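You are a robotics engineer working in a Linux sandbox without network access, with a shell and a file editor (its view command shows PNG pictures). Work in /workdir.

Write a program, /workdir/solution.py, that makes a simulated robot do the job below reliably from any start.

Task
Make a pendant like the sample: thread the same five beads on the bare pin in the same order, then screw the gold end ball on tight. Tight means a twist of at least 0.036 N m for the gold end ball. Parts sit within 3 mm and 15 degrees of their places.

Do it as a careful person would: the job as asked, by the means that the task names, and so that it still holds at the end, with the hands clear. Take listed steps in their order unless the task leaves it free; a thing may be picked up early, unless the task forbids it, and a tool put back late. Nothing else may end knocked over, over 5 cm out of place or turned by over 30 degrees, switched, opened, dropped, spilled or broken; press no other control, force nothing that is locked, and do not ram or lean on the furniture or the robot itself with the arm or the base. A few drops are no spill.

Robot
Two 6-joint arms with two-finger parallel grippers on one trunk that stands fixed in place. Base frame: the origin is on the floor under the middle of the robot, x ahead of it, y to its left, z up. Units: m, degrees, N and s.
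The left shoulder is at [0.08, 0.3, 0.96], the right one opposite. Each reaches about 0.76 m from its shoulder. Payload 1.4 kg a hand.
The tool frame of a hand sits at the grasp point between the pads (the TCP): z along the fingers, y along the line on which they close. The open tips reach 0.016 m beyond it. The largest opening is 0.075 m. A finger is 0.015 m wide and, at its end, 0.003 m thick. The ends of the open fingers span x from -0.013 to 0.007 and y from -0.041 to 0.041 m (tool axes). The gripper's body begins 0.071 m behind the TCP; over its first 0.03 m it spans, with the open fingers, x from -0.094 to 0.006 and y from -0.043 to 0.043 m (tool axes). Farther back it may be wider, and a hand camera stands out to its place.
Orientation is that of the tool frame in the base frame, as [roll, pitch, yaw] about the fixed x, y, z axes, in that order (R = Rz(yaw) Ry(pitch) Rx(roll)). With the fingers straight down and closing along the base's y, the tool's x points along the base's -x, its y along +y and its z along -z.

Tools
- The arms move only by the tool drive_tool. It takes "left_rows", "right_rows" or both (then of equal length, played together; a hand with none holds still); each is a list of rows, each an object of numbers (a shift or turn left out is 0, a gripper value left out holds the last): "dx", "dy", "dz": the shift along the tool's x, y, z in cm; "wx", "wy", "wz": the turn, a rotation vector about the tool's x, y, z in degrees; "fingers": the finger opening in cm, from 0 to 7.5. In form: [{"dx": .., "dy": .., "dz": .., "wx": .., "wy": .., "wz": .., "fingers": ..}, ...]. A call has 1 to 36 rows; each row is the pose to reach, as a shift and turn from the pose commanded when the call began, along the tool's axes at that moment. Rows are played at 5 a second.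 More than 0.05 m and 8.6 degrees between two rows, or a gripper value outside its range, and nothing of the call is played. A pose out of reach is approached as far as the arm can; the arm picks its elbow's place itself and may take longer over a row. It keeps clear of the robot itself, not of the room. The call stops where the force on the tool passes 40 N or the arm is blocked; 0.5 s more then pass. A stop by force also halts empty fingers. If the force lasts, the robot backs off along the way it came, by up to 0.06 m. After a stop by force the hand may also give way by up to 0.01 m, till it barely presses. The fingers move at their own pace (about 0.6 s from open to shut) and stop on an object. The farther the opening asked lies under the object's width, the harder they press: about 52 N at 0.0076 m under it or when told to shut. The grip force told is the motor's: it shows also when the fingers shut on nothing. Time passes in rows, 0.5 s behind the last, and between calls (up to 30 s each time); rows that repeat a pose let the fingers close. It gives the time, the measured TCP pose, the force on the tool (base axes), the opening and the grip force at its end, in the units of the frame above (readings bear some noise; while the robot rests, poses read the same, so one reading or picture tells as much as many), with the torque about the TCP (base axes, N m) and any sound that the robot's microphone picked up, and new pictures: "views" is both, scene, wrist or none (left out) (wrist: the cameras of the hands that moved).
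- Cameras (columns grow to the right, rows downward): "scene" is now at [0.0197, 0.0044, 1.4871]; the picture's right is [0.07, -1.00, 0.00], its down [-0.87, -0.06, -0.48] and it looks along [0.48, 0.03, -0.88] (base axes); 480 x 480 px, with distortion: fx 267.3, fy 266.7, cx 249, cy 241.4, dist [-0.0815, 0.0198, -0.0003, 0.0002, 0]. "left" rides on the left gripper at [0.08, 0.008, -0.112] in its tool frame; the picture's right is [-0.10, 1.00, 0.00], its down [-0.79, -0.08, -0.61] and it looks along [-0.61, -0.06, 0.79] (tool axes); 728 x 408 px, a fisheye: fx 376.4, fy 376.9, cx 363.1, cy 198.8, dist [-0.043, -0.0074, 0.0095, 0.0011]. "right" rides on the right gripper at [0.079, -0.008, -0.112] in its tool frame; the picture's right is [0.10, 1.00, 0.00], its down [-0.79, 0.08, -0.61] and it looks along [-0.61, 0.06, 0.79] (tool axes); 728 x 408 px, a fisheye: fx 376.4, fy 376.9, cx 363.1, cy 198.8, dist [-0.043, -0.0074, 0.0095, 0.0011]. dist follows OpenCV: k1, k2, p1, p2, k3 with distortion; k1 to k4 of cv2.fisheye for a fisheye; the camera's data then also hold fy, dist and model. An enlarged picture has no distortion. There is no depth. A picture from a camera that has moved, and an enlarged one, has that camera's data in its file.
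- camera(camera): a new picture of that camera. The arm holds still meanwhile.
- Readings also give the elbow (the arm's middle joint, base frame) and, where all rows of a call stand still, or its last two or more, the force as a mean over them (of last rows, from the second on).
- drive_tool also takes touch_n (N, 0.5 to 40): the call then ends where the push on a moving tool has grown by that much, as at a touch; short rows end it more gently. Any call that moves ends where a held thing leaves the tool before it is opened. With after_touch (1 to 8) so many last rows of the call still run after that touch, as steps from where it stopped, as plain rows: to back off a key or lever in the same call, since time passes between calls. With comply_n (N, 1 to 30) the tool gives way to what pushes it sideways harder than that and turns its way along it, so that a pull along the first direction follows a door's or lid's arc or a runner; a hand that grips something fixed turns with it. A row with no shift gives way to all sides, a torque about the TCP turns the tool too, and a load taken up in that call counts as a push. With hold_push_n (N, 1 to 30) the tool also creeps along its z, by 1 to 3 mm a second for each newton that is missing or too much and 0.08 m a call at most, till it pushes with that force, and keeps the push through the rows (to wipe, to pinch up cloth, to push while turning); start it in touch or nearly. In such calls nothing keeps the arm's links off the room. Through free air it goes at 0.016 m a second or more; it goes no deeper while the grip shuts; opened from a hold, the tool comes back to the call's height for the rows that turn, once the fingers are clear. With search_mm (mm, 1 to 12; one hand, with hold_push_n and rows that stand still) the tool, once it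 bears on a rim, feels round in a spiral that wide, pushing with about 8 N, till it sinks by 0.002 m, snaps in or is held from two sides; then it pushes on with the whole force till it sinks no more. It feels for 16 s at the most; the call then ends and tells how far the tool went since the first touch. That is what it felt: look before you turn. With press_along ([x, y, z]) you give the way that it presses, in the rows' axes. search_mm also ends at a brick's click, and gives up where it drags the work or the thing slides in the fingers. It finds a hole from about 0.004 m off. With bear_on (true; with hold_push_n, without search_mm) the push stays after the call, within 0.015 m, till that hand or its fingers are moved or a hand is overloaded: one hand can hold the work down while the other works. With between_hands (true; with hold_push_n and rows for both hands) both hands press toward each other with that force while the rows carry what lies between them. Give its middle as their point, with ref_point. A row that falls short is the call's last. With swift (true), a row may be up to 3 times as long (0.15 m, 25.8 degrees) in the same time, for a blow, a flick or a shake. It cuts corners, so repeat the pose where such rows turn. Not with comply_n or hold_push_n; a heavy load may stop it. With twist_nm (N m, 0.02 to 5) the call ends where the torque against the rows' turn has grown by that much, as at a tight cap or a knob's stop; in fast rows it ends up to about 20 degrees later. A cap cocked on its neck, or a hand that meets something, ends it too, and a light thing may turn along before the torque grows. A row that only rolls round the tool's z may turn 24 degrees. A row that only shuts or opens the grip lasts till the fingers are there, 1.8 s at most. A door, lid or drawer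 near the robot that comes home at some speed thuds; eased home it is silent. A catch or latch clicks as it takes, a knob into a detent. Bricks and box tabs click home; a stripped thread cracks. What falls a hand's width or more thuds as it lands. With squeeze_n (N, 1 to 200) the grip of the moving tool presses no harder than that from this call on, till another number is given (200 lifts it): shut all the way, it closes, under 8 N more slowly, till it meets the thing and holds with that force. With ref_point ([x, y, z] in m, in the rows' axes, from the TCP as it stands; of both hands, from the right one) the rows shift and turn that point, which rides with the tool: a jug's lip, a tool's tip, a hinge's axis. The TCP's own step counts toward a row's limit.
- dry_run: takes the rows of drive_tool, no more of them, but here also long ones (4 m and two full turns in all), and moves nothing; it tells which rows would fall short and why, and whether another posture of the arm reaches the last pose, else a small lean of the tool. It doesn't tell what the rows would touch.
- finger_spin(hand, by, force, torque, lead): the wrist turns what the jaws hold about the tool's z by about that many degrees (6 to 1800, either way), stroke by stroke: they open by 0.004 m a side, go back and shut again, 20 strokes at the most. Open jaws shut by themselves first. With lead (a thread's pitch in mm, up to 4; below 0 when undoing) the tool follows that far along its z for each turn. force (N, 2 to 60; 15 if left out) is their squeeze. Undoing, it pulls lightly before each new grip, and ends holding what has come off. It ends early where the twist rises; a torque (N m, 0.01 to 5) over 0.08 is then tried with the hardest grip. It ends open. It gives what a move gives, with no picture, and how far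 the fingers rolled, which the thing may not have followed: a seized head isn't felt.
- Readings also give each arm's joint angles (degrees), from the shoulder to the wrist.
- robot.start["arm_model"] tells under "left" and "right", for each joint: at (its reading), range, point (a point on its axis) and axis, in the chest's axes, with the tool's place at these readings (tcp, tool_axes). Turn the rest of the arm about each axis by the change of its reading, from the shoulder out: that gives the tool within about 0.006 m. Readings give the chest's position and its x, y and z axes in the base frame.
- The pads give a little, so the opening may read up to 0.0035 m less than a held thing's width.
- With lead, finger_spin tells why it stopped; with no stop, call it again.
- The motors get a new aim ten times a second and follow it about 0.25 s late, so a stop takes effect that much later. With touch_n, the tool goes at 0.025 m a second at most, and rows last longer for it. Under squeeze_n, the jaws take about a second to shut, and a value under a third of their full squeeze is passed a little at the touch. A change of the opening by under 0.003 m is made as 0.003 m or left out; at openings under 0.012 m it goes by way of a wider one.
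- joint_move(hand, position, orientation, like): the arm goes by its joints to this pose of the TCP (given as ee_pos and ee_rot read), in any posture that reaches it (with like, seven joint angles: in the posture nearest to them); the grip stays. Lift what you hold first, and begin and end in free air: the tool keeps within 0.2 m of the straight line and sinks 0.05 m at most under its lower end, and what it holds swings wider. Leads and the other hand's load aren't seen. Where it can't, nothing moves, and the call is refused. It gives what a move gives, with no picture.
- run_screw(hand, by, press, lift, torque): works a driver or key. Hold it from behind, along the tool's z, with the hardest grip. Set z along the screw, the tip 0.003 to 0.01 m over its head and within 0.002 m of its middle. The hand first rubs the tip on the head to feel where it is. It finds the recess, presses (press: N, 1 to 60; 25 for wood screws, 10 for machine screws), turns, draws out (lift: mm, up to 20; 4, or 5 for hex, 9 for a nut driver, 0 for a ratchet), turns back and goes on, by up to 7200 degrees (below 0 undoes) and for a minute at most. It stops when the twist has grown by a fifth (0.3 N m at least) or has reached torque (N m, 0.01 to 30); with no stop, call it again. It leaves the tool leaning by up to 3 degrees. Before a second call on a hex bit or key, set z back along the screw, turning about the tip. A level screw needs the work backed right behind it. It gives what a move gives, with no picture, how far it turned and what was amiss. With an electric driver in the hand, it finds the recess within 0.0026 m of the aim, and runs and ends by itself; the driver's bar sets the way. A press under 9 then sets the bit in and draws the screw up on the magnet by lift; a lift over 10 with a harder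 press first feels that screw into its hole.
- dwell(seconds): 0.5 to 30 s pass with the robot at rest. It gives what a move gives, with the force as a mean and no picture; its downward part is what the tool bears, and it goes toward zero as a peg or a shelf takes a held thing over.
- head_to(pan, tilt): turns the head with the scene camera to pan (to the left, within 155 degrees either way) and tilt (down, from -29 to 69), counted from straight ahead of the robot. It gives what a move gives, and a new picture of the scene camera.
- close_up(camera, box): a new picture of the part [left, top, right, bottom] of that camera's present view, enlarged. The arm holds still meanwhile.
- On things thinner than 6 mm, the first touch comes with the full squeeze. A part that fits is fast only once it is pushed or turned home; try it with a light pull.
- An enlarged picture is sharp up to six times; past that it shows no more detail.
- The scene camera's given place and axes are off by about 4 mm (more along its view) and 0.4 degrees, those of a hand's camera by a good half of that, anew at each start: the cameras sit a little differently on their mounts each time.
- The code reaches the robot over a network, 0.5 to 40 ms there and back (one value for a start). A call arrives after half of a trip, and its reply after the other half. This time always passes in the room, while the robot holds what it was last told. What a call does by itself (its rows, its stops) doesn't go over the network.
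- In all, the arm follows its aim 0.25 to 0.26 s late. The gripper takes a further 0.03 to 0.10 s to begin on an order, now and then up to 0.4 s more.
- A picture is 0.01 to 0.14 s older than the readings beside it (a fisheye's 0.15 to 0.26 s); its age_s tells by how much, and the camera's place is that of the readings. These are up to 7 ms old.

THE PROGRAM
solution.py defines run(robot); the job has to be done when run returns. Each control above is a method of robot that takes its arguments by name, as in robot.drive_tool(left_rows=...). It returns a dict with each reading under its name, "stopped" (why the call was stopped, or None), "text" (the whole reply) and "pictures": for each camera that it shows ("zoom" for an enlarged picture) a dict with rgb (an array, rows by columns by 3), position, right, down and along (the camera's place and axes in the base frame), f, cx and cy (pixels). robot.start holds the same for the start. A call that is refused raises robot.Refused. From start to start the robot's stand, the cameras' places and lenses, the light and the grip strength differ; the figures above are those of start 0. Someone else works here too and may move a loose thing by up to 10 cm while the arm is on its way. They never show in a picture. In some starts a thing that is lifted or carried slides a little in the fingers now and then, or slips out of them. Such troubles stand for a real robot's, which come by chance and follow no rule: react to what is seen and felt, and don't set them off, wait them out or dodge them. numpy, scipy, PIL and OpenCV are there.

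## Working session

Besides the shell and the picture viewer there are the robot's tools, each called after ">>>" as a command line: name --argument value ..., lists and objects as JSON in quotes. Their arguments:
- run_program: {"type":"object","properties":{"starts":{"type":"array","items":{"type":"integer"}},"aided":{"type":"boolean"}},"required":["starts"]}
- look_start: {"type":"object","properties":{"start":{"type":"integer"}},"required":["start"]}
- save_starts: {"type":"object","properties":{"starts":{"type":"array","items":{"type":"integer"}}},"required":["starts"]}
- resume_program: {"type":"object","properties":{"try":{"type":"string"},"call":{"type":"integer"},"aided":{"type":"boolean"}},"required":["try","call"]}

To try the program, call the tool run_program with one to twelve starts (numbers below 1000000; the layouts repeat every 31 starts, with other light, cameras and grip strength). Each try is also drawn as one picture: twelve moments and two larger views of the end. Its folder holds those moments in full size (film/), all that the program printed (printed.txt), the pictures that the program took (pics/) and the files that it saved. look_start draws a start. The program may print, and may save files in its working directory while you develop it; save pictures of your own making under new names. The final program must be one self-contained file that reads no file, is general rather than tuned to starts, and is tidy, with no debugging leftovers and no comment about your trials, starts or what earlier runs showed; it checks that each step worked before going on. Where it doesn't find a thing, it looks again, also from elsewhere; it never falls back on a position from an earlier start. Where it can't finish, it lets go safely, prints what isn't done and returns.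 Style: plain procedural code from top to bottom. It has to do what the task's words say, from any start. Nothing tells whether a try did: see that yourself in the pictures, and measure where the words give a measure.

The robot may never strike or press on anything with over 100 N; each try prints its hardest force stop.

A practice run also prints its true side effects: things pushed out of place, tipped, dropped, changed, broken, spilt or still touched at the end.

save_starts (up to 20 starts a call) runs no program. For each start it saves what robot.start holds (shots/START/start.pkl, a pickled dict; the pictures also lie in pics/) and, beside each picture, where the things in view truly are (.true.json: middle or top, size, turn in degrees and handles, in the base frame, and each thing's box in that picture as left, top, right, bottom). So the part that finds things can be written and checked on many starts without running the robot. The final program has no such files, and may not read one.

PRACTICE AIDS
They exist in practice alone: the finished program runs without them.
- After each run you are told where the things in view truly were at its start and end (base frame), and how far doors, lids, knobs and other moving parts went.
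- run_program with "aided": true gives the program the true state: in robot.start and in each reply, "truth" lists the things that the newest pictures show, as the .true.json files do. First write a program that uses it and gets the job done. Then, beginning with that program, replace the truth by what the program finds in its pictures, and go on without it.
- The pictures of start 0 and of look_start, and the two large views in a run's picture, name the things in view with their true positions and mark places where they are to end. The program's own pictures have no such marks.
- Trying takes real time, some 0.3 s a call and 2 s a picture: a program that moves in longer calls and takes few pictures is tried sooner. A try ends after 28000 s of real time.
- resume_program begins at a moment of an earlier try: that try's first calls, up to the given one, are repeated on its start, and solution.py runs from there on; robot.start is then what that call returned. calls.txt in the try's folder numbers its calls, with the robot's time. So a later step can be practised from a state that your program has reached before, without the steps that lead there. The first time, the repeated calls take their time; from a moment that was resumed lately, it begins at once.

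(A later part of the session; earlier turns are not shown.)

```bash
cd /workdir; cat src/e_survey.py
```

```text
# ---------------------------------------------------------------- the survey

def find_board(pic):
    """The purple board is the bluest wide patch before the robot; its size tells how high it lies."""
    step = 1 * MM
    x, y = np.mgrid[0.15:0.85:step, -0.6:0.6:step]
    guess = NOW['chest position'][2] - 0.15
    uv = project(pic, np.dstack([x, y, np.full_like(x, guess)])).astype(np.float32)
    blueness = tones(pic['rgb'])[..., 2].astype(np.float32)
    blueness = cv2.remap(blueness, uv[..., 0], uv[..., 1], cv2.INTER_LINEAR, borderValue=-1)
    smooth = cv2.blur(blueness, (81, 81))
    i, j = np.unravel_index(smooth.argmax(), smooth.shape)
    patch = ndimage.binary_fill_holes(cv2.blur(blueness, (3, 3)) > smooth[i, j] - 0.13)
    labels = ndimage.label(cv2.morphologyEx(patch.astype(np.uint8), cv2.MORPH_OPEN, np.ones((31, 31))))[0]
    corners = cv2.boxPoints(cv2.minAreaRect(np.argwhere(labels == labels[i, j]).astype(np.float32)))
    corners = np.c_[corners * step + [x[0, 0], y[0, 0]], np.full(4, guess)]
    short, long = sorted(np.diff(corners[:3], axis=0), key=np.linalg.norm)
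    scales = np.array(FELT) * 2 * MM / [np.linalg.norm(long), np.linalg.norm(short)]
    log('board', scales)  #D
    if abs(scales[0] / scales[1] - 1) > 0.08 or abs(scales[0] - 1) > 0.3:
        return False
    BOARD['middle'] = pic['position'] + (corners.mean(0) - pic['position']) * scales[0]
    BOARD['axes'] = rotation([0, 0, np.degrees(np.arctan2(long[1], long[0])) % 180])
    return True


def board_halves():
    """The middles of the board's two halves, each of which gets an enlarged picture."""
    return [BOARD['middle'] + BOARD['axes'] @ [side * FELT[0] * MM / 2, 0, 0.02] for side in (-1, 1)]


def taken_by(tip):
    """The lines (foot, top, radius in mm) that a holder and its pin take up."""
    top = tip - HOLDER_TO_TIP * UP
    return [(top - HOLDER_HEIGHT * UP, top, 28), (top, tip, 12)]


def scan(tiles, spot, height, taken):
    """Spot a thing cell by cell over the board, clear of some taken lines: the best place, if any, and its picture."""
    finds = []
    for along in np.linspace(-5, 5, 6) / 6 * FELT[0] * MM:
        for across in np.linspace(-2, 2, 3) / 3 * FELT[1] * MM:
            pic = tiles[int(along > 0)]
            place, score = spot(pic, BOARD['middle'] + BOARD['axes'] @ [along, across, height], 32 * MM)
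            clear = [np.linalg.norm(flattened(pic, place, np.linspace(foot, top, 12)), axis=1).min() > radius
                     for foot, top, radius in taken]
            beyond = np.abs((place - BOARD['middle']) @ BOARD['axes'][:, :2]) / MM - FELT
            if all(clear) and beyond.max() < 12:
                finds.append((score, place, pic))
    return max(finds, key=lambda find: find[0])[1:] if finds else (None, None)


def spot_loose(name, pic, point, search):
    """Roughly where a loose part is, and the score; it counts only as far as felt lies round it."""
    place, score = spot_bead(name, pic, point, search)
    felt = np.median(tones(facing(pic, BOARD['middle'], 0.08, 2 * MM)), (0, 1))
    return place, score * np.mean(unlikeness(ring_tones(pic, place, 13 * MM, 0.77), felt) < 1.3)


def stand_of(name):
    """Where the middle of a part is while it sits on its stand."""
    return PLACES['pin'] + BOARD['axes'] @ STANDS[name]


def on_felt(name):
    return PLACES[name][2] < stand_of(name)[2] - STAND_HEIGHT / 2


def locate(tiles, name):
    """Note where a loose part is, if the pictures show it."""
    others = [other for other in STANDS if other != name]
    stands = BARE + [stand_of(other) for other in others]
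    taken = taken_by(PLACES['pin']) + taken_by(PLACES['sample'])
    taken += [(stand - STAND_TOP * UP, stand, 8) for stand in stands]
    taken += [(PLACES[other], PLACES[other], 8) for other in others if other in PLACES]
    place, pic = scan(tiles, partial(spot_loose, name), STAND_TOP + half_height(name), taken)
    if place is None:
        return
    place, score = find_bead(pic, name, place, 2 * MM)
    log('survey', name, place / MM, round(score, 2))  #D
    if score > 0.26:
        STANDS.setdefault(name, (place - PLACES['pin']) @ BOARD['axes'])
        fallen = np.linalg.norm((place - stand_of(name))[:2]) > 8 * MM
        PLACES[name] = at_height(pic, place, place[2] - fallen * STAND_HEIGHT)
        if name != 'gold':
            BOARD['tones'].setdefault(name, band_tone(pic, name, place))


def map_things(tiles, loose):
    """Find the two holders and the loose parts. At first, the holder with a gold ball over it bears the sample."""
    taken, holders = [], []
    for _ in range(2):
        top, pic = scan(tiles, spot_holder, HOLDER_HEIGHT, taken)
        if top is None:
            return False
        top, score = spot_holder(pic, top, 3 * MM, 0.2 * MM)
        log('holder', top / MM, round(score, 2))  #D
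        if score < 0.3:
            return False
        tip = top + HOLDER_TO_TIP * UP
        taken += taken_by(tip)
        holders.append((find_bead(pic, 'gold', tip, 5 * MM)[1], tip))
    log('balls', np.array([h[0] for h in holders]))  #D
    (_, pin), (_, sample) = sorted(holders, key=lambda holder: holder[0])
    if (sample - pin) @ BOARD.setdefault('toward sample', sample - pin) < 0:
        pin, sample = sample, pin
    PLACES.clear()
    PLACES.update(pin=pin, sample=sample)
    for name in loose:
        locate(tiles, name)
    return True


def band_tone(pic, name, place):
    """The tone of that part of a bead which stays in sight with another on top of it."""
    step = 0.2 * MM
    image = facing(pic, place, 9 * MM, step)
    rim = bead_outlines(name, pic, place)[0][:, :2]
    cover = rim + (flattened(pic, place, place + 2 * half_height(name) * UP) + [0, 1]) * MM
    band = np.zeros(image.shape[:2], np.uint8)
    for corners, value in ((0.85 * rim, 1), (cover, 0)):
        cv2.fillConvexPoly(band, np.round(corners / step + len(image) // 2).astype(np.int32), value)
    return np.median(tones(image)[band > 0], 0)


def read_stack(robot, tip):
    """The beads of a finished pendant from the bottom up, told by the tones of the loose ones."""
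    pic = enlarge(robot, 'scene', BOARD['view'], tip, 0.1)
    score = find_bead(pic, 'gold', tip, 3 * MM)[1]

    @lru_cache(None)
    def difference(name, level):
        return band_tone(pic, name, tip + (level - PIN_LENGTH + half_height(name)) * UP) - BOARD['tones'][name]

    def misfit(order):
        levels = np.cumsum([0] + [2 * half_height(name) for name in order]).round(4)
        differences = np.array([difference(name, level) for name, level in zip(order, levels)])
        return unlikeness(differences, [np.clip(np.median(differences[:, 0]), -0.2, 0), 0, 0]).clip(0, 3).mean()

    ranked = sorted(permutations(BOARD['tones'], BEAD_COUNT), key=misfit)
    log('stack', round(score, 2), [(''.join(n[0] + n[2] for n in o), round(misfit(o), 2)) for o in ranked[:3]])  #D
    if ranked and score > 0.15 and misfit(ranked[0]) < min(1.3, misfit(ranked[1]) - 0.05):
        return list(ranked[0])
    return None


def survey(robot, loose=(), wanted=(), first=0):
    """Look over the board with the head's camera, from other angles too while a wanted part is not seen."""
    for hand in OTHER:
        park(robot, hand)
    mapped = False
    for pan, tilt in HEAD_VIEWS[first:] + HEAD_VIEWS[:first]:
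        wide = BOARD['view'] = note(robot.head_to(pan=pan, tilt=tilt))['pictures']['scene']
        if not (find_board(wide) and find_board(enlarge(robot, 'scene', wide, BOARD['middle'], 0.25))):
            continue
        tiles = [enlarge(robot, 'scene', wide, middle, 0.135) for middle in board_halves()]
        mapped = map_things(tiles, loose) or mapped
        if mapped and set(wanted) <= set(PLACES):
            break
    if not mapped:
        raise Trouble('the board with its two holders was not found')
```

```bash
cd /workdir; cat src/a_base.py src/b_arm.py
```

```text
"""Make a pendant like the sample: thread its five beads on the bare pin and screw the gold ball on tight.

The head's camera maps the board and reads the sample. The arms' readings are too coarse for a bead's bore,
so each part is picked and threaded under the hand's own camera, looking straight down on it.
"""
from contextlib import suppress
from functools import lru_cache, partial
from itertools import permutations

import cv2
import numpy as np
from scipy import ndimage
from scipy.optimize import least_squares
from scipy.spatial.transform import Rotation
import pickle  #D
np.set_printoptions(linewidth=200, suppress=True, precision=2)  #D
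DBG = []  #D
LOG = open('dbg.txt', 'w')  #D
def log(*a): print(f"{NOW.get('time', 0):6.1f}", *a, file=LOG, flush=True)  #D
def keep(name, im): DBG.append(name); cv2.imwrite(f'd{len(DBG):03d}_{name}.jpg', im)  #D

MM = 0.001
UP = np.array([0.0, 0.0, 1.0])
OTHER = {'left': 'right', 'right': 'left'}
SIDE = {'left': 1, 'right': -1}

# The arm: its six working joints, and a dying shake of them (degrees) that outdoes their friction.
JOINTS = [0, 1, 3, 4, 5, 6]
SHAKE = np.array([(1.2, 1.2, -1.1, -1.1, 0.9, 0.9, -0.7, -0.7, 0, 0),
                  (1, -1, 1, -1, 1, -1, 0.8, -0.6, 0, 0),
                  (0, 1, 1, -1, -1, 0.8, 0.8, -0.6, 0, 0)])[[0, 1, 2, 2, 0, 2]].T * [0.37, 0.9, 0.5, 0.4, 0.3, 0.25]

# The hand, in tool axes: where a bead is held, and the pads' front corners.
GRASP = np.array([0.0, 0.0, 0.010])
FINGER_REACH = 7.5 * MM
EMPTY = 8 * MM
PAD_CORNER = np.array([0.005, 0.0, 0.016])
FINGER_HULL = [(0.008, 0.003, 0.017), (0.007, 0.025, -0.04), (-0.05, 0.025, -0.04)]
FINGER_OUTLINES = {
    -1: [(-2.75, -7.6), (0, 0), (1.0, -0.15), (1.8, 0.1), (2.8, -0.7), (5.05, -7.6)],
    1: [(-5.4, -7.6), (-2.85, -0.5), (-1.6, 0.35), (-0.8, 0), (0, 0), (1.1, -7.6)]}

# Leaning one way the hand's camera looks at the fingertips from the side; leaning the other way,
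# with the wrist rolled round, it looks straight down on them.
SIDE_TILT = 35
SIDE_JOINTS = np.array([30.0, 40, 80, 55, 90, 0])
STROKE = 40
OVERHEAD_LEAN = 25
OVERHEAD_ROLLS = (-115, -90, -65)

# The parts: radius, half axis along the bore and half height (mm), and their tone.
SHAPES = {'green': (8.0, 6.6, 5.5), 'pink': (8.0, 6.6, 5.5), 'blue': (8.0, 6.6, 5.5),
          'red': (7.0, 5.4, 4.5), 'white': (8.47, 8.3, 6.5), 'gold': (7.0, 7.0, 6.5),
          'silver': (7.25, 5.5, 4.5), 'black': (7.0, 5.4, 4.5)}
TONES = {'green': (4.84, -0.31, -0.26), 'pink': (5.08, 0.59, 0.2), 'blue': (4.9, -0.04, 0.47),
         'black': (4.57, 0.15, -0.01), 'red': (4.78, 0.75, 0), 'white': (5.32, 0.11, -0.02),
         'silver': (5.27, 0.11, -0.05), 'gold': (5.12, 0.23, -0.31)}
FLUTES, FLUTE_DEPTH = 12, 0.035
MOUTH_RADII = (2.1, 2.88)
BEAD_COUNT = 5

# The pin, its holder's plates (half length, half width, drop), the board's half size and the stands on it (mm).
PIN_RADIUS = 1.5
PIN_FLAT = 0.62
PIN_LENGTH = 61 * MM
BALL_SEAT = 2 * MM
HOLDER = [(17.65, 13.67, 0), (17.65, 13.67, 15), (24.5, 19.5, 15)]
HOLDER_HEIGHT = 27 * MM
HOLDER_TO_TIP = 63 * MM
FELT = (185, 90)
FELT_TO_TIP = 87.5 * MM
STAND_TOP = 13 * MM
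STAND_HEIGHT = 10.5 * MM

# How high over the pin's tip the hands travel, and the head's pans and tilts for looking over the board.
CRUISE = 32 * MM
HEAD_VIEWS = [(0, 56), (-25, 56), (25, 56), (0, 42)]

NOW = {}     # the latest readings
ARMS = {}    # what is known about each arm
PLACES = {}  # where the things are
HELD = {}    # the part in the fingers: its name, and its middle and lower mouth in the tool's axes
BOARD = {}   # the board's middle and axes, and the tones of its beads
STANDS = {}  # each part's stand, from the pin in the board's axes; from afar a bare stand looks like some parts
BARE = []    # places at which a close look showed no part
LAST = {}  #D


class Trouble(Exception):
    """A step can't be finished."""


def unit(v):
    return np.asarray(v, float) / np.linalg.norm(v)


def rotation(degrees):
    return cv2.Rodrigues(np.radians(np.asarray(degrees, float)))[0]


def turn_of(R):
    return Rotation.from_matrix(R).as_rotvec(degrees=True)


def attitude(yaw, tilt=SIDE_TILT):
    """Fingers down, leaning by tilt toward the heading yaw."""
    return rotation([0, 0, yaw]) @ rotation([0, -tilt, 0]) @ np.diag([-1.0, 1.0, -1.0])


# ---------------------------------------------------------------- the arms

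def chain(hand, q, point=(0, 0, 0)):
    """Place of a point of the tool, the tool's axes and their Jacobian at the joint angles q."""
    model = ARMS[hand]['model']
    R, shift = np.array(NOW['chest axes'], float).T, ARMS[hand]['chest']
    axes, pivots = [], []
    for i, angle in zip(JOINTS, q):
        axis, pivot = unit(R @ model['axis'][i]), R @ model['point'][i] + shift
        turn = rotation(axis * (angle - model['at'][i]))
        R, shift = turn @ R, turn @ (shift - pivot) + pivot
        axes.append(axis)
        pivots.append(pivot)
    tool = R @ np.transpose(model['tool_axes'])
    place = R @ model['tcp'] + shift + tool @ point
    return place, tool, np.c_[np.radians(np.cross(axes, place - np.array(pivots))), axes].T


def joints_for(hand, place, tool, q, point=(0, 0, 0)):
    for _ in range(12):
        p, R, jacobian = chain(hand, q, point)
        step = np.linalg.solve(jacobian, np.r_[place - p, turn_of(tool @ R.T)])
        q = q + step / max(1, np.abs(step).max() / 15)
        if np.abs(step).max() < 0.002:
            return q
    raise Trouble(f'the {hand} hand does not reach that far')


def read_pose(hand):
    return (np.array(NOW[hand + '_ee_pos']),
            Rotation.from_euler('xyz', NOW[hand + '_ee_rot'], degrees=True).as_matrix())


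def true_pose(hand, point=GRASP):
    """Where a point of the tool is once the joints' zero errors are allowed for."""
    return chain(hand, ARMS[hand]['q'] + ARMS[hand]['zero'], point)[:2]


def note(reply):
    """Take in the readings. The tool's pose tells the joint angles more finely, unless the arm is stretched out."""
    NOW.update(reply)
    for hand, arm in ARMS.items():
        arm['q'] = np.array(NOW[hand + '_joint angles'])[JOINTS]
        with suppress(Trouble):
            arm['q'] = joints_for(hand, *read_pose(hand), arm['q'])
    return reply


def in_rows(hand, path):
    """A path of joint angles, with more of them wherever a step is too long for one row."""
    steps = [ARMS[hand]['aim']]
    for q in path:
        (p0, R0, _), (p, R, _) = chain(hand, steps[-1]), chain(hand, q)
        count = 1 + int(max(np.linalg.norm(p - p0) / 0.04, np.linalg.norm(turn_of(R0.T @ R)) / 7))
        steps += list(np.linspace(steps[-1], q, count + 1)[1:])
    return steps[1:]


def play(robot, hand, path, opening=None, **options):
    """Command a path of joint angles. Gives the reason why it was cut short, if it was."""
    arm, path = ARMS[hand], in_rows(hand, path)
    for k in range(0, len(path), 36):
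        p0, R0, _ = chain(hand, arm['aim'])
        rows = []
        for q in path[k:k + 36]:
            p, R, _ = chain(hand, q)
            row = np.r_[R0.T @ (p - p0) * 100, turn_of(R0.T @ R)].tolist()
            rows.append(dict(zip(('dx', 'dy', 'dz', 'wx', 'wy', 'wz'), row)))
        if opening is not None:
            rows[0]['fingers'] = float(opening * 100)
        stopped = note(robot.drive_tool(**{hand + '_rows': rows}, **options))['stopped']
        arm['aim'] = arm['q'] if stopped else q
        if stopped:
            log('   stopped', hand, stopped)  #D
            return stopped
    return None


def move(robot, hand, path, opening=None):
    stopped = play(robot, hand, path, opening)
    if stopped:
        raise Trouble(f'the {hand} arm was stopped: {stopped}')


def aimed_pose(hand, point=GRASP):
    return chain(hand, ARMS[hand]['aim'] + ARMS[hand]['zero'], point)[:2]


def held_up(hand):
    """Whether the hand bears on something: it stays higher over its aim than friction explains."""
    return true_pose(hand)[0][2] - aimed_pose(hand)[0][2] > 11 * MM


def path_through(hand, poses, point=GRASP):
    arm = ARMS[hand]
    q, path = arm['aim'] + arm['zero'], []
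    for place, tool in poses:
        q = joints_for(hand, place, tool, q, point)
        path.append(q - arm['zero'])
    return path


def line(start, end, pace):
    """Poses along a straight line with an even turn."""
    turn = turn_of(end[1] @ start[1].T)
    count = 1 + int(max(np.linalg.norm(end[0] - start[0]) / pace, np.linalg.norm(turn) / 6))
    return [(start[0] + share * (end[0] - start[0]), rotation(share * turn) @ start[1])
            for share in np.arange(1, count + 1) / count]


def travel(robot, hand, stops, opening=None, pace=0.025, point=GRASP):
    """Carry a point of the tool along straight lines through some poses (place, axes)."""
    poses = [aimed_pose(hand, point)]
    for stop in stops:
        poses += line(poses[-1], stop, pace)
    move(robot, hand, path_through(hand, poses[1:] + poses[-1:], point), opening)


def settle(robot, hand, q):
    """Aim at joint angles near by and shake the joints about them, so that they rest in the middle of their play."""
    move(robot, hand, q + SHAKE)


def set_fingers(robot, hand, opening, **options):
    play(robot, hand, [ARMS[hand]['aim']] * 3, opening, **options)
    log('   fingers', hand, opening, NOW[hand + '_opening'], NOW[hand + '_finger_force'], NOW['stopped'] or '', [l for l in NOW['text'].split('\n') if 'sound' in l or 'hear' in l])  #D
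    return NOW[hand + '_opening']


def heading(hand, place):
    """The yaw in which the arm stretches toward a place."""
    reach = place - ARMS[hand]['chest'] - ARMS[hand]['model']['point'][0]
    return np.degrees(np.arctan2(reach[1], reach[0]))


def overhead(hand, place, point=GRASP, roll=None):
    """The joint angles to ask for that put a point of the tool at a place, with the camera right above it."""
    roll = roll or ARMS[hand]['roll']

    def misfit(q):
        p, R, _ = chain(hand, np.r_[q, roll] + ARMS[hand]['zero'], point)
        return np.r_[(p - place) * 5, R[2, 1], R[2, 0] - np.sin(np.radians(OVERHEAD_LEAN))]
    low, high = np.array(ARMS[hand]['model']['range'])[JOINTS[:5]].T
    return np.r_[least_squares(misfit, [40, 40, 80, 55, 115], bounds=(low + 12, high - 2)).x, roll]


def swing(robot, hand, q, opening=None):
    """Go to other joint angles through free air."""
    start = ARMS[hand]['aim']
    count = 1 + int(np.linalg.norm((q - start) * [1.4, 1.4, 1.2, 1, 1, 1]) / 5)
    move(robot, hand, [start + (q - start) * min(1, k / count) for k in range(1, count + 2)], opening)


def glide(robot, hand, places, opening=None, pace=0.02):
    """Carry the grasp point through some places, with the camera above it all the way."""
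    points = [aimed_pose(hand)[0]]
    for place in places:
        points += list(np.linspace(points[-1], place, 2 + int(np.linalg.norm(place - points[-1]) / pace))[1:])
    move(robot, hand, [overhead(hand, point) for point in points[1:] + points[-1:]], opening)


def above(place):
    """The point over a place at which the fingers clear everything on the board."""
    return np.r_[place[:2], max(place[2], PLACES['pin'][2] + CRUISE)]


def rise(robot, hand):
    """Go straight up till the hand is clear; from there on its wrist has the usual roll."""
    place, tool = aimed_pose(hand)
    if abs(ARMS[hand]['aim'][5] - ARMS[hand]['roll']) < 10:
        glide(robot, hand, [above(place)], pace=6 * MM)
    else:
        travel(robot, hand, [(above(place), tool)], pace=6 * MM)
    ARMS[hand]['roll'] = OVERHEAD_ROLLS[0]


def park(robot, hand):
    """Take the hand out to its side, where it hides nothing from the head."""
    if not ARMS[hand]['parked']:
        if 'pin' in PLACES:
            rise(robot, hand)
        swing(robot, hand, overhead(hand, ARMS[hand]['chest'] + [0.33, 0.41 * SIDE[hand], 0.01]))
        ARMS[hand]['parked'] = True
```

```bash
cd /workdir; cat src/f_pick.py src/i_main.py src/x21.py src/x16.py
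```

```text
# ---------------------------------------------------------------- picking

def patience(k):
    """The share of a miss to correct at the k-th try: each rest scatters, so the misses are averaged."""
    return max(0.35, 1 / (1 + 0.6 * k))


def clearance(hand, roll, name, place):
    """How far the open hand, sent to a place for a part, stays from other things; small ones may be brushed."""
    for goal in (above(place), place):
        origin, tool, _ = chain(hand, overhead(hand, goal, roll=roll) + ARMS[hand]['zero'])
        if np.linalg.norm(origin + tool @ GRASP - goal) > 2 * MM:
            return -1
    posts = [stand_of(other) - 6 * MM * UP for other in STANDS if other != name or on_felt(name)]
    things = [(posts + [PLACES[other] for other in STANDS if other != name and other in PLACES], -5)]
    plates = np.array([(i * a, j * b, -c) for a, b, c in HOLDER for i in (-1, 0, 1) for j in (-1, 0, 1)])
    for tip in (PLACES['pin'], PLACES['sample']):
        top = tip - HOLDER_TO_TIP * UP
        things += [(np.linspace(top, tip, 8), 9), (top + plates @ BOARD['axes'].T * MM, 0)]
    gaps = []
    for points, radius in things:
        x, y, z = ((points - origin) @ tool / MM).T
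        faces = [z - 16, x - 6, -94 - x, (z - 20 - x) / np.sqrt(2), np.abs(y) - np.minimum(43, 24 - 0.4 * z)]
        gaps.append(np.max(faces, 0).min() - radius)
    return min(gaps) * MM


def roomiest(hand, name):
    """The room that a hand has by a part on the felt, counted up to what is plenty, and the wrist's roll for it."""
    rooms = [min(clearance(hand, roll, name, PLACES[name]), 15 * MM) for roll in OVERHEAD_ROLLS]
    log('room', name, hand, np.array(rooms) / MM)  #D
    return max(rooms), OVERHEAD_ROLLS[np.argmax(rooms)]


def seek(robot, hand, name):
    """Look for a part with a hand's camera, which also sees behind the holders."""
    for side in (0, -0.06, 0.06):
        glide(robot, hand, [above(aimed_pose(hand)[0]), over_pin(hand, 0.05) + BOARD['axes'][:, 0] * side], 0.075)
        locate([look(robot, hand, middle, 0.135) for middle in board_halves()], name)
        if name in PLACES:
            return
    raise Trouble(f'the {name} part is nowhere on the board')


def approach(robot, hand, name):
    """Look down on a loose part from close by. Gives its middle."""
    if name not in PLACES:
        seek(robot, hand, name)
    place = PLACES[name]
    glide(robot, hand, [above(aimed_pose(hand)[0]), above(place)], 0.03)
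    if on_felt(name):
        room, ARMS[hand]['roll'] = roomiest(hand, name)
        if room < 0:
            raise Trouble(f'the fingers have no room by the {name} part')
    glide(robot, hand, [place + 0.035 * UP])
    pic = look(robot, hand, place, 0.034)
    seen, score = find_bead(pic, name, place, 20 * MM)
    log('first', name, round(score, 2), 'vs map', (seen - place)[:2] / MM, truth_of(name))  #D
    if score < 0.3:
        BARE.append(place)
        raise Trouble(f'the {name} part is not where it was')
    return refine_bead(pic, name, seen, 1 * MM)[0]


def pick(robot, hand, name):
    """Take a part from its stand or from the felt, as near its middle as may be, so that it stays upright."""
    part, heights = approach(robot, hand, name), []
    aim = part + 0.01 * UP
    glide(robot, hand, [aim], pace=8 * MM)
    for k in range(-1, 25):
        settle(robot, hand, overhead(hand, aim))
        if held_up(hand):
            raise Trouble(f'something keeps the fingers from the {name} part')
        pic = look(robot, hand, part)
        seen, score = refine_bead(pic, name, part, 6 * MM)
        if score < 0.3:
            raise Trouble(f'the {name} part is not where it was')
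        heights.append(seen[2])
        part = at_height(pic, seen, np.mean(heights))
        place, tool = true_pose(hand)
        miss = part + on_felt(name) * (FINGER_REACH - half_height(name)) * UP - place
        log('pick', name, 'miss', miss / MM, round(miss @ tool[:, 1] / MM, 2), 'score', round(score, 2), 'size', round((seen - PLACES[name])[2] / MM, 1))  #D
        slack = ((0.4 if name == 'gold' else 0.6) + 0.03 * k) * MM
        centred = abs(miss @ tool[:, 1]) < slack and np.linalg.norm(miss[:2]) < 3 * slack
        if centred and abs(miss[2]) < (1.5 if on_felt(name) else 2) * MM + slack:
            break
        aim = aim + miss * patience(max(k, 0))
    else:
        raise Trouble(f'the fingers did not settle round the {name} part')
    if set_fingers(robot, hand, 0, squeeze_n=10) < EMPTY:
        set_fingers(robot, hand, 0.03)
        raise Trouble(f'the fingers missed the {name} part')
    place, tool = true_pose(hand)
    HELD.update(name=name, hand=hand, middle=GRASP + tool.T @ (part - place))
    log('  gripped', HELD['middle'] / MM, truth_of(name))  #D
    del PLACES[name]
    glide(robot, hand, [aimed_pose(hand)[0] + 0.02 * UP], pace=4 * MM)


def put_down(robot, hand):
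    """Set the held part on the free felt in front of the pin's holder."""
    rest = PLACES['pin'] + BOARD['axes'] @ [0, 0.06, FINGER_REACH - FELT_TO_TIP]
    rise(robot, hand)
    glide(robot, hand, [above(rest), rest + 0.015 * UP])
    glide(robot, hand, [rest], pace=3 * MM)
    settle(robot, hand, ARMS[hand]['aim'])
    set_fingers(robot, hand, 0.026)
    HELD.clear()


def watch_part(hand, pic):
    """Note where the held part sits in the fingers. If it has shifted, its upper mouth tells its tilt."""
    name = HELD['name']
    if NOW[hand + '_opening'] < EMPTY:
        raise Trouble(f'the {name} part is not in the fingers')
    place, tool = true_pose(hand, HELD['middle'])
    seen, _ = refine_bead(pic, name, place, 5 * MM)
    middle = seen if abs(seen[2] - place[2]) > 4 * MM else at_height(pic, seen, place[2])
    LAST['score'], LAST['size'] = round(_, 2), (seen - place)[2] / MM  #D
    HELD['middle'] = HELD['middle'] + tool.T @ (middle - place)
    if np.linalg.norm(HELD['middle'] - HELD.get('checked at', 0)) > 0.8 * MM:
        top, clear = middle + half_height(name) * UP, 1
        if name != 'gold':
            seen, clear = match(pic, top, [rings(*MOUTH_RADII)], 2.5 * MM, 0.06 * MM, tag='mouth')
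            top = at_height(pic, seen, top[2])
            log('     mouth', round(clear, 2), 'tilt', np.degrees((top - middle)[:2] / half_height(name)))  #D
        HELD.update({'axis': tool.T @ (top - middle), 'checked at': HELD['middle'], 'askew': clear < 0.33})
    HELD['mouth'] = HELD['middle'] - HELD['axis']


# ---------------------------------------------------------------- the job

def prepare(robot):
    wake(robot)
    for hand in OTHER:
        place, tool = true_pose(hand)
        travel(robot, hand, [(place + 0.09 * UP, tool)], 0.034)
        calibrated = calibrate_mount(robot, hand)
        park(robot, hand)
        if not (calibrated or calibrate_mount(robot, hand)):
            raise Trouble(f'the {hand} camera does not show its fingertips')


def read_sample(robot):
    for first in range(len(HEAD_VIEWS)):
        STANDS.clear()
        BOARD['tones'] = {}
        survey(robot, SHAPES, SHAPES, first)
        order = read_stack(robot, PLACES['sample'])
        if order:
            return order
    raise Trouble('the beads of the sample could not be told')


def hand_for(name):
    """The hand that has room by a part, is fitted to the board, and has to stretch least for the part and the pin."""
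    def ease(hand):
        elbows = [overhead(hand, above(PLACES.get(thing, PLACES['pin'])))[2] for thing in ('pin', name)]
        room = roomiest(hand, name)[0] if name in PLACES and on_felt(name) else 0
        return room >= 0, bool(ARMS[hand]['sightings']), min(elbows) + 0.2 * max(elbows) + 20 * room / MM
    return max(OTHER, key=ease)


def bring(robot, hand):
    """Bring a hand over the board, with the other out of its way."""
    park(robot, OTHER[hand])
    arm = ARMS[hand]
    if arm['parked']:
        arm['parked'] = False
        if arm['sightings']:
            swing(robot, hand, overhead(hand, over_pin(hand, 0.05)))
        else:
            register(robot, hand)


def register_hands(robot, parts):
    """Fit each hand that is needed to the board, while all the parts are still there to be seen."""
    hands = dict.fromkeys(map(hand_for, parts))
    for _ in range(3):
        try:
            for hand in reversed(hands):
                bring(robot, hand)
            return
        except Trouble as trouble:
            print(f'{trouble}; looking again')
            survey(robot, SHAPES, parts)
    raise Trouble('the hands did not find the board')


def add_part(robot, name, threaded):
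    """Put a part on the pin over those that are threaded; the ball is screwed tight too.

    After a mishap the board is looked over anew, and the work goes on from where the part is then.
    """
    level = BALL_SEAT if name == 'gold' else 2 * sum(map(half_height, threaded)) + half_height(name) - PIN_LENGTH
    twists = []
    for attempt in range(6):
        try:
            if attempt or name not in PLACES:
                loose = [part for part in SHAPES if part not in threaded + [HELD.get('name')]]
                survey(robot, loose, [] if HELD else [name], attempt // 2)
            hand = HELD['hand'] if HELD else hand_for(name)
            log('HAND', name, hand)  #D
            bring(robot, hand)
            if HELD or not (attempt and on_pin(robot, hand, name, level)):
                if not HELD:
                    pick(robot, hand, name)
                thread(robot, hand)
                twists.clear()
                if not on_pin(robot, hand, name, level):
                    raise Trouble(f'the {name} part did not stay on the pin')
            if name == 'gold':
                store('placed', hand=hand)  #D
                screw(robot, hand, twists)
            return
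        except (Trouble, robot.Refused) as trouble:
            print(f'{trouble}; looking again')
            log('TROUBLE', trouble)  #D
            if HELD and NOW[HELD['hand'] + '_opening'] < EMPTY:
                HELD.clear()
    raise Trouble(f'the {name} part could not be put in its place')


def check_pendant(robot, order):
    for first in range(len(HEAD_VIEWS)):
        survey(robot, first=first)
        if read_stack(robot, PLACES['pin']) == order:
            return
    raise Trouble('the pendant does not look like the sample')


def let_go(robot):
    """Set a held part down, and take the hands away."""
    for hand in OTHER:
        try:
            if HELD.get('hand') == hand:
                bring(robot, hand)
                put_down(robot, hand)
            set_fingers(robot, hand, 0.03)
            park(robot, hand)
        except (Trouble, robot.Refused) as trouble:
            print(f'the {hand} hand could not be taken away: {trouble}')


def run(robot):
    parts, threaded = ['the five beads', 'gold'], []
    try:
        prepare(robot)
        order = read_sample(robot)
        parts = order + ['gold']
        LAST['pin'] = true_pin(robot); log('map error', (PLACES['pin'] - LAST['pin']) / MM)  #D
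        register_hands(robot, parts)
        for name in parts:
            add_part(robot, name, threaded)
            threaded.append(name)
        check_pendant(robot, order)
        print('Done:', ', '.join(order), 'and the gold ball, screwed tight.')
    except (Trouble, robot.Refused) as trouble:
        let_go(robot)
        print(f'Not done: {trouble}.')
        if threaded != parts:
            print('Still to be put in place:', ', '.join(parts[len(threaded):]), 'end ball.')
_thread=thread; DONE=set()
SPOTS=[(-80,28),(52,0),(80,-30),(0,173),(-80,-100),(0,48),(80,120),(-42,0),(-10,-173),(0,-50),(-78,172),(65,8),(-80,-30),(8,-95),(0,90),(78,-95),(40,45),(-25,-35)]
def thread(robot,hand):
    name=HELD['name']
    if name not in DONE:
        k=LAST.setdefault('k',int(abs(robot.start['left_ee_pos'][0])*1e4+abs(robot.start['right_ee_pos'][1])*1e4)%3)*6+len(DONE); DONE.add(name)
        rest=PLACES['pin']+np.r_[np.array(SPOTS[k])*MM,FINGER_REACH-FELT_TO_TIP+2*MM]
        PLACES[name]=rest; room,roll=roomiest(hand,name); del PLACES[name]
        log('INJECT',name,SPOTS[k],room/MM)
        if room>0:
            rise(robot,hand); glide(robot,hand,[above(rest)]); ARMS[hand]['roll']=roll
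            glide(robot,hand,[rest+0.015*UP]); glide(robot,hand,[rest],pace=3*MM); settle(robot,hand,ARMS[hand]['aim'])
            set_fingers(robot,hand,0.026); HELD.clear(); raise Trouble('injected')
    _thread(robot,hand)
_approach=approach
def approach(robot,hand,name):
    if name in DONE and name in PLACES and len(DONE)%2==0:
        was=PLACES.pop(name); seek(robot,hand,name); log('SEEK',name,(was-PLACES['pin'])/MM,(PLACES[name]-PLACES['pin'])/MM)
    return _approach(robot,hand,name)
def truth_of(name):
    for t in NOW.get('seen truth') or []:
        if name in t['name']: return ((np.array(t['centre'])-LAST['pin'])/MM).round().astype(int).tolist(),t.get('tilt')
def store(name,**k):
    pickle.dump((ARMS,PLACES,BOARD,LAST,k),open(name+'.pkl','wb')); log('STORED',name)
def true_pin(robot):
    T={t['name']:np.array(t['centre']) for t in robot.start.get('truth',[])}
    if 'sample pendant' in T: return np.r_[T['sample pendant'][:2]-[0.05,-0.135],0.896]
    return np.r_[(PLACES['pin'][:2]/0.025).round()*0.025,0.896]
```

```bash
cd /workdir; cat src/c_vis.py; cat src/g_thread.py src/h_screw.py
```

```text
# ---------------------------------------------------------------- pictures

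def project(pic, points):
    d = np.asarray(points, float) - pic['position']
    depth = np.maximum(d @ pic['along'], 1e-6)
    a, b = d @ pic['right'] / depth, d @ pic['down'] / depth
    r, k, scale = np.hypot(a, b) + 1e-9, pic.get('dist'), 1
    if pic.get('model') == 'fisheye':
        t = np.arctan(r)
        scale = t * (1 + k[0] * t ** 2 + k[1] * t ** 4 + k[2] * t ** 6 + k[3] * t ** 8) / r
    elif k is not None:
        scale = 1 + k[0] * r ** 2 + k[1] * r ** 4
    return np.stack([pic['cx'] + pic['f'] * a * scale, pic['cy'] + pic.get('fy', pic['f']) * b * scale], -1)


def placed(hand, pic):
    """A hand's picture, with its camera where the arm's corrected model has it."""
    eye, tool = true_pose(hand, ARMS[hand]['eye'])
    return {**pic, 'position': eye, **{key: tool @ axis for key, axis in ARMS[hand]['view'].items()}}


def enlarge(robot, name, camera, point, radius):
    rows, columns = camera['rgb'].shape[:2]
    half = radius / np.linalg.norm(point - camera['position']) * camera['f']
    half = int(np.clip(half, max(rows, columns) / 12, rows / 2))
    u, v = np.clip(project(camera, point), half, [columns - half, rows - half]).astype(int).tolist()
    reply = note(robot.close_up(camera=name, box=[u - half, v - half, u + half, v + half]))
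    NOW['seen truth'] = reply.get('truth', [])  #D
    return reply['pictures']['zoom']


def look(robot, hand, point, radius=0.02):
    """An enlarged picture of what lies round a point, from a hand's camera."""
    return placed(hand, enlarge(robot, hand, placed(hand, ARMS[hand]['camera']), point, radius))


def view_axes(pic, point, up=UP):
    ray = unit(point - pic['position'])
    across = unit(np.cross(ray, up))
    return across, np.cross(ray, across), ray


def facing(pic, point, half, step, up=UP):
    """The picture redrawn as seen straight toward a point, at step metres a pixel there."""
    across, down, _ = view_axes(pic, point, up)
    n = int(round(half / step))
    grid = np.arange(-n, n + 1) * step
    uv = project(pic, point + grid[None, :, None] * across + grid[:, None, None] * down).astype(np.float32)
    rgb = pic['rgb'].astype(np.float32)
    shrink = step * pic['f'] / np.linalg.norm(point - pic['position'])
    if shrink > 1.3:
        rgb = cv2.GaussianBlur(rgb, (0, 0), 0.4 * shrink)
    return np.clip(cv2.remap(rgb, uv[..., 0], uv[..., 1], cv2.INTER_CUBIC, borderMode=cv2.BORDER_REPLICATE), 0, 255)


def at_height(pic, point, height):
    """The points of the same rays that lie at a height."""
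    ray = point - pic['position']
    return pic['position'] + ray * (height - pic['position'][2]) / ray[..., 2:]


def edge_maps(image, sigma, bins=24):
    """How clear an edge runs through each pixel, for each of so many directions."""
    g = cv2.GaussianBlur(np.log(image + 30), (0, 0), sigma)
    grey = g.mean(2, keepdims=True)
    g = np.concatenate([grey, 1.5 * (g - grey)], 2)
    gx, gy = cv2.Sobel(g, cv2.CV_32F, 1, 0) * sigma / 8, cv2.Sobel(g, cv2.CV_32F, 0, 1) * sigma / 8
    xx, yy, xy = (gx * gx).sum(2), (gy * gy).sum(2), (gx * gy).sum(2)
    size = np.sqrt(xx + yy) + 1e-6
    strength = size / (0.006 + np.sqrt(cv2.GaussianBlur(xx + yy, (0, 0), 3 * sigma)) + 0.5 * size)
    cos2, sin2 = (xx - yy) / size ** 2, 2 * xy / size ** 2
    return [(strength * np.maximum(cos2 * np.cos(a) + sin2 * np.sin(a), 0) ** 3).astype(np.float32)
            for a in np.arange(bins) * 2 * np.pi / bins]


def tones(image):
    """Brightness, redness and blueness, all logarithmic."""
    g = np.log(image + 8.0)
    return np.stack([g.mean(-1), g[..., 0] - g[..., 1], g[..., 2] - g[..., 1]], -1)


def ring_tones(pic, point, radius, inner):
    """The tones round a point, from the share inner of a radius out to it."""
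    image = facing(pic, point, radius, 0.25 * MM)
    radii = np.hypot(*(np.indices(image.shape[:2]) / (len(image) // 2) - 1))
    return tones(image)[(radii > inner) & (radii < 1)]


def unlikeness(seen, tone):
    return np.linalg.norm((seen - tone) / [0.25, 0.09, 0.09], axis=-1)


def likeness(image, tone, step):
    """How well the best small patch near each pixel has a tone; a glint spoils only some of them."""
    size = 2 * int(2.5 * MM / step) + 1
    alike = 1 / (1 + (unlikeness(tones(cv2.medianBlur(image.astype(np.uint8), size)), tone) / 2.2) ** 4)
    return cv2.dilate(alike, cv2.getStructuringElement(cv2.MORPH_ELLIPSE, (size, size)))


def match(pic, point, outlines, search, step, scales=(1,), up=UP, tone=None, tag=None):
    """Find one of some outlines (rows of x, y, normal angle, weight) near a point.

    Gives its place, as far away as its size tells, and a score from 0 to 1.
    """
    trials = [(outline, scale) for outline in outlines for scale in scales]
    reach = max(np.abs(outline[:, :2]).max() * scale for outline, scale in trials)
    image = facing(pic, point, search + reach + 4 * step, step, up)
    distance = np.linalg.norm(point - pic['position'])
    maps = edge_maps(image, max(1.0, 0.9 * distance / pic['f'] / step))
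    n, m = len(image) // 2, int(round(search / step))
    score = np.zeros((len(trials), 2 * m + 1, 2 * m + 1), np.float32)
    for k, (outline, scale) in enumerate(trials):
        bins = np.round(outline[:, 2] / np.pi * len(maps)).astype(int) % len(maps)
        for (x, y), b, weight in zip(outline[:, :2] * scale / step + n, bins, outline[:, 3] / outline[:, 3].sum()):
            score[k] += weight * cv2.getRectSubPix(maps[b], score.shape[1:], (float(x), float(y)))
    if tone is not None:
        score *= likeness(image, tone, step)[n - m:n + m + 1, n - m:n + m + 1]
    k, i, j = np.unravel_index(score.argmax(), score.shape)
    outline, scale = trials[k]
    across, down, _ = view_axes(pic, point, up)
    seen = point + (j - m) * step * across + (i - m) * step * down
    if tag:  #D
        o = image.astype(np.uint8)[:, :, ::-1].copy()  #D
        for x in outline[:, :2] * scale / step + n + [j - m, i - m]: cv2.circle(o, tuple(np.round(x).astype(int)), 1 if n > 120 else 0, (0, 255, 255), -1)  #D
        o = cv2.resize(o, (300, 300), interpolation=cv2.INTER_AREA); cv2.putText(o, f'{len(DBG) + 1} {tag} {score.max():.2f}', (2, 14), 0, 0.5, (0, 255, 0)); keep(tag, o)  #D
    return pic['position'] + unit(seen - pic['position']) * distance / scale, float(score.max())


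def spread(share, count):
    """Scales about 1."""
    return 1 + np.linspace(-share, share, count)


def polyline(corners, spacing=0.2):
    """Outline rows along some corners (mm)."""
    rows = []
    for a, b in zip(np.array(corners[:-1], float), np.array(corners[1:], float)):
        count = max(2, int(np.linalg.norm(b - a) / spacing))
        normal = np.arctan2(a[0] - b[0], b[1] - a[1])
        rows += [[*(a + (b - a) * (i + 0.5) / count) * MM, normal, 1] for i in range(count)]
    return np.array(rows)


def rings(*radii):
    """Outline rows of circles (mm) about one middle."""
    angle = (np.arange(48) + 0.5) * 2 * np.pi / 48
    return np.vstack([np.c_[r * MM * np.cos(angle), r * MM * np.sin(angle), angle, np.ones(48)] for r in radii])


def flattened(pic, point, others):
    """Where other points appear (mm) in the view straight toward a point."""
    across, down, ray = view_axes(pic, point)
    d = np.asarray(others) - pic['position']
    return np.stack([d @ across, d @ down], -1) / (d @ ray)[..., None] * ((point - pic['position']) @ ray) / MM


def half_height(name):
    return SHAPES[name][2] * MM


def bead_outlines(name, pic, point):
    """The silhouettes that an upright bead can show; a fluted one has several."""
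    radius, half_axis, top = SHAPES[name]
    t = np.linspace(-1, 1, 41) * np.arcsin(top / half_axis)
    r, z = radius * np.cos(t), half_axis * np.sin(t)
    angle = (np.arange(96) + 0.5) * 2 * np.pi / 96
    nx, ny = np.cos(angle), np.sin(angle)
    s = unit(point - pic['position']) @ UP
    c, flat = np.sqrt(1 - s * s), np.hypot(nx, ny * s)
    i = np.argmax(flat[:, None] * r + (ny * c)[:, None] * z, 1)
    rim = np.c_[r[i] * nx / flat, r[i] * ny * s * s / flat + z[i] * c] * MM
    if name != 'silver' or c > 0.4:
        return [np.c_[rim, angle, np.ones(96)]]
    waves = [FLUTES * angle + phase for phase in np.arange(8) * np.pi / 4]
    return [np.c_[rim * (1 + FLUTE_DEPTH * np.cos(wave))[:, None],
                  angle + FLUTES * FLUTE_DEPTH * np.sin(wave), np.ones(96)] for wave in waves]


def refine_bead(pic, name, point, search):
    """A bead's middle near a point, as far away as its size tells, and the score."""
    seen, _ = match(pic, point, bead_outlines(name, pic, point), search, 0.13 * MM, spread(0.03, 5))
    return match(pic, seen, bead_outlines(name, pic, seen), 0.4 * MM, 0.05 * MM, spread(0.015, 7), tag=name)


def spot_bead(name, pic, point, search):
    """Roughly where a bead is, told from others by its tone, and the score."""
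    outlines = bead_outlines(name, pic, point)[::2]
    seen, score = match(pic, point, outlines, search, 0.4 * MM, spread(0.04, 3), tone=TONES[name])
    return at_height(pic, seen, point[2]), score


def find_bead(pic, name, point, search):
    """A bead's middle, at the height of the point near which it is sought, and the score."""
    seen, score = refine_bead(pic, name, spot_bead(name, pic, point, search)[0], 2 * MM)
    alike = likeness(facing(pic, seen, 5 * MM, 0.5 * MM), TONES[name], 0.5 * MM)[10, 10]
    return at_height(pic, seen, point[2]), score * min(1, 2 * alike)


def find_tip(pic, tip, search):
    """The tip of the pin from above: a small flat within the rim of its cone."""
    seen, _ = match(pic, tip, [rings(PIN_FLAT, PIN_FLAT, PIN_RADIUS)], search, 0.07 * MM)
    seen, score = match(pic, seen, [rings(PIN_FLAT, PIN_FLAT, PIN_RADIUS)], 0.3 * MM, 0.04 * MM, tag='tip')
    return at_height(pic, seen, tip[2]), score


def outside(outline, *covers):
    """The rows of an outline that the hull of some others doesn't hide."""
    hull = cv2.convexHull((np.vstack(covers)[:, :2] / MM).astype(np.float32))
    return outline[[cv2.pointPolygonTest(hull, (x, y), True) < -0.3 for x, y in outline[:, :2] / MM]]


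def plate_outline(pic, top, plate, spacing):
    """The edges of a level rectangle (half length, half width, drop; mm) of a holder."""
    corners = np.array([(1, 1, -1), (1, -1, -1), (-1, -1, -1), (-1, 1, -1), (1, 1, -1)]) * plate * MM
    return polyline(flattened(pic, top, top + corners @ BOARD['axes'].T), spacing)


def spot_holder(pic, top, search, step=0.6 * MM):
    """Roughly where the middle of a holder's top is, and the score."""
    upper, lower, foot = [plate_outline(pic, top, plate, 1.5) for plate in HOLDER]
    seen, score = match(pic, top, [np.r_[upper, outside(foot, upper, lower)]], search, step, spread(0.02, 3))
    return at_height(pic, seen, top[2]), score


# ---------------------------------------------------------------- threading

def sight_pin(robot, hand):
    """From right above, with the held part beside the pin: the holder's top and the pin's tip."""
    place = over_pin(hand, 0.021)
    rise(robot, hand)
    glide(robot, hand, [above(place), place])
    pic = look(robot, hand, 0.7 * PLACES['pin'] + 0.3 * place, 0.028)
    top, score = track_holder(hand, pic, PLACES['pin'] - HOLDER_TO_TIP * UP, 12 * MM, spread(0.03, 25))
    tip, clear = find_tip(pic, top + HOLDER_TO_TIP * UP, 7 * MM)
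    log('pin', HELD['name'], 'top', (top + HOLDER_TO_TIP * UP - PLACES['pin'])[:2] / MM, round(score, 2), 'z', round((top[2] + HOLDER_TO_TIP - PLACES['pin'][2]) / MM, 1), 'lean', (tip - top)[:2] / MM, round(clear, 2))  #D
    if score < 0.4 or clear < 0.36:
        raise Trouble('the pin is not where it was')
    watch_part(hand, pic)
    return top, tip


def shoulder_drop(hand):
    """The shoulder's turn, and the hand's way, for each metre that this joint alone lowers the hand."""
    way = chain(hand, ARMS[hand]['q'], GRASP)[2][:3, 1]
    return np.array([0, -1, 0, 0, 0, 0]) / way[2], -way / way[2]


def landing(robot, hand, top, tip):
    """How high the held part's mouth is over the hidden tip, and the shift that would make it land there."""
    pic = look(robot, hand, 0.4 * top + 0.6 * tip, 0.026)
    watch_part(hand, pic)
    seen, score = track_holder(hand, pic, top, 9 * MM)
    if score < 0.4:
        raise Trouble('the pin is not where it was')
    miss = tip + at_height(pic, seen, top[2]) - top - true_pose(hand, HELD['mouth'])[0]
    log('  gap', round(-miss[2] / MM, 1), 'off', (miss + min(miss[2], 0) * shoulder_drop(hand)[1])[:2] / MM, 'lag', round((true_pose(hand)[0] - aimed_pose(hand)[0])[2] / MM, 1), 'holder', round(score, 2), (seen - top)[:2] / MM, 'held', HELD['middle'] / MM, LAST['score'], 'size', round(LAST['size'], 1), truth_of(HELD['name']))  #D
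    return -miss[2], (miss + min(miss[2], 0) * shoulder_drop(hand)[1])[:2]


def let_down(robot, hand, top, tip):
    """Let the part down by the shoulder alone, which strays least: a bead till it is well on, the ball till it sits.

    Gives whether it got there. A ball that is stopped right over the pin sits on it, and would carry it off.
    """
    ball = HELD['name'] == 'gold'
    for step in [7 * MM] + [3 * MM] * 12:
        move(robot, hand, ARMS[hand]['aim'] + np.outer((0.5, 1), step * shoulder_drop(hand)[0]))
        gap, off = landing(robot, hand, top, tip)
        stray = np.linalg.norm(off)
        if held_up(hand):
            return gap < ((0.5 if stray < 1.8 * MM else -2) if ball else -5) * MM
        if gap < -half_height(HELD['name']) - (6 if ball else 3.5) * MM:
            return True
        if gap > 0 and stray > (1.4 if gap > 2 * MM else 2) * MM:
            return False
    return False


def align(robot, hand, top, tip):
    """Bring the held part to rest over the tip. Gives whether that worked."""
    aim = tip + 0.011 * UP
    for k in range(20):
        settle(robot, hand, overhead(hand, aim, HELD['mouth']))
        gap, off = landing(robot, hand, top, tip)
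        if gap < 12 * MM and np.linalg.norm(off) < (0.7 + 0.03 * k) * MM:
            return not HELD['askew']
        aim = aim + patience(k) * np.r_[off, 8.5 * MM - gap]
    return False


def thread(robot, hand):
    """Set the held part on the pin and let it go. One that won't go on is put down, to be gripped anew."""
    name = HELD['name']
    for _ in range(9):
        top, tip = sight_pin(robot, hand)
        if HELD['askew']:
            break
        if align(robot, hand, top, tip) and let_down(robot, hand, top, tip):
            set_fingers(robot, hand, 0.028)
            HELD.clear()
            rise(robot, hand)
            return
        log('FAILED attempt')  #D
    put_down(robot, hand)
    raise Trouble(f'the {name} part did not go on the pin')


def on_pin(robot, hand, name, level):
    """Whether the topmost thing on the pin has a part's outline and tone, with its middle that high over the tip."""
    expected = PLACES['pin'] + level * UP
    pic = look(robot, hand, expected, 0.026)
    seen, score = find_bead(pic, name, expected, 14 * MM)
    tone = np.median(ring_tones(pic, seen, 0.85 * SHAPES[name][0] * MM, 0.6), 0)
    excess = unlikeness(tone, TONES[name]) - unlikeness(tone, list(TONES.values())).min()
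    log('RESULT', name, truth_of(name), 'tone', round(excess, 2), round(score, 2), (seen - expected)[:2] / MM)  #D
    return score > 0.33 and excess < 1.6


# ---------------------------------------------------------------- screwing

def sight_ball(robot, hand, ball, search):
    """Look at the ball on the pin from the side. Gives the picture and the point of the ray to it."""
    pic = look(robot, hand, ball)
    seen, score = match(pic, ball, bead_outlines('gold', pic, ball), search, 0.2 * MM, spread(0.04, 5))
    seen, score = match(pic, seen, bead_outlines('gold', pic, seen), 0.6 * MM, 0.08 * MM, spread(0.03, 7), tag='ball')
    log('   ball', round(score, 2), np.array(view_axes(pic, ball)) @ (seen - ball) / MM, truth_of('gold'), truth_of('bare'))  #D
    if score < 0.25:
        raise Trouble('the gold ball is not on the pin')
    return pic, pic['position'] + unit(seen - pic['position']) * np.linalg.norm(ball - pic['position'])


def face_ball(robot, hand, ball, yaw):
    """Change to the posture that can turn about the pin, and fit the arm's model to it."""
    zero, sightings = ARMS[hand]['zero'], []
    swing(robot, hand, joints_for(hand, ball + 0.06 * UP, attitude(yaw), SIDE_JOINTS, GRASP) - zero, 0.04)
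    for turn, height in ((0, 0.02), (STROKE, 0.012), (-STROKE, 0.012), (0, 0.012)):
        travel(robot, hand, [(ball + height * UP, attitude(yaw + turn))])
        settle(robot, hand, ARMS[hand]['aim'])
        sightings.append(record(hand, ball, *sight_ball(robot, hand, ball, 15 * MM)))
        fit_zeros(hand, sightings, zero, 1)


def stroke(robot, hand, ball, yaw, aim, grasp, squeeze):
    """Grip the ball, turn it clockwise and let go. Gives the next aim, and the twist felt unless the grip was lost."""
    tool = attitude(yaw + STROKE)
    travel(robot, hand, [(aim, tool)], 0.026)
    for k in range(12):
        settle(robot, hand, path_through(hand, [(aim, tool)])[0])
        miss = sight_ball(robot, hand, ball, 6 * MM)[1] - true_pose(hand, grasp)[0]
        log('   miss', miss / MM, round(miss @ tool[:, 1] / MM, 1))  #D
        aim = aim + 0.5 * miss
        if np.linalg.norm(miss[:2]) < (1.5 + 0.1 * k) * MM and abs(miss[2]) < (2 + 0.1 * k) * MM:
            break
    set_fingers(robot, hand, 0, squeeze_n=squeeze)
    twists = []
    for turn in np.linspace(STROKE, -STROKE, 5)[1:]:
        if NOW[hand + '_opening'] < EMPTY or NOW['stopped']:
            break
        poses = line(aimed_pose(hand), (aim - 5 * MM * UP, attitude(yaw + turn)), 2 * MM)
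        if not play(robot, hand, path_through(hand, poses + poses[-1:])):
            twists.append(NOW[hand + '_moment'][2])
    log('twist', squeeze, twists, NOW[hand + '_wrist_force'], (true_pose(hand, grasp)[0] - ball) / MM)  #D
    set_fingers(robot, hand, 0.026)
    return aim, np.mean(twists) if len(twists) == 4 else None


def screw(robot, hand, twists):
    """Turn the ball stroke by stroke, till the fingers slip on it at several times the twist asked for."""
    ball = PLACES['pin'] + 1 * MM * UP
    yaw = heading(hand, ball)
    face_ball(robot, hand, ball, yaw)
    aim, grasp = ball, GRASP
    for _ in range(45 - len(twists)):
        aim, twist = stroke(robot, hand, ball, yaw, aim, grasp, 10 if len(twists) < 4 else 25)
        log('STROKE', len(twists), twist and round(twist, 3))  #D
        if twist is None:
            grasp = np.maximum(grasp - [0, 0, 0.8 * MM], 0.75 * GRASP)
            continue
        twists.append(twist)
        if len(twists) > 6 and min(twists[-2:]) > np.median(twists[:-2]) + 0.05:
            return
    raise Trouble('the gold ball did not come tight')
```

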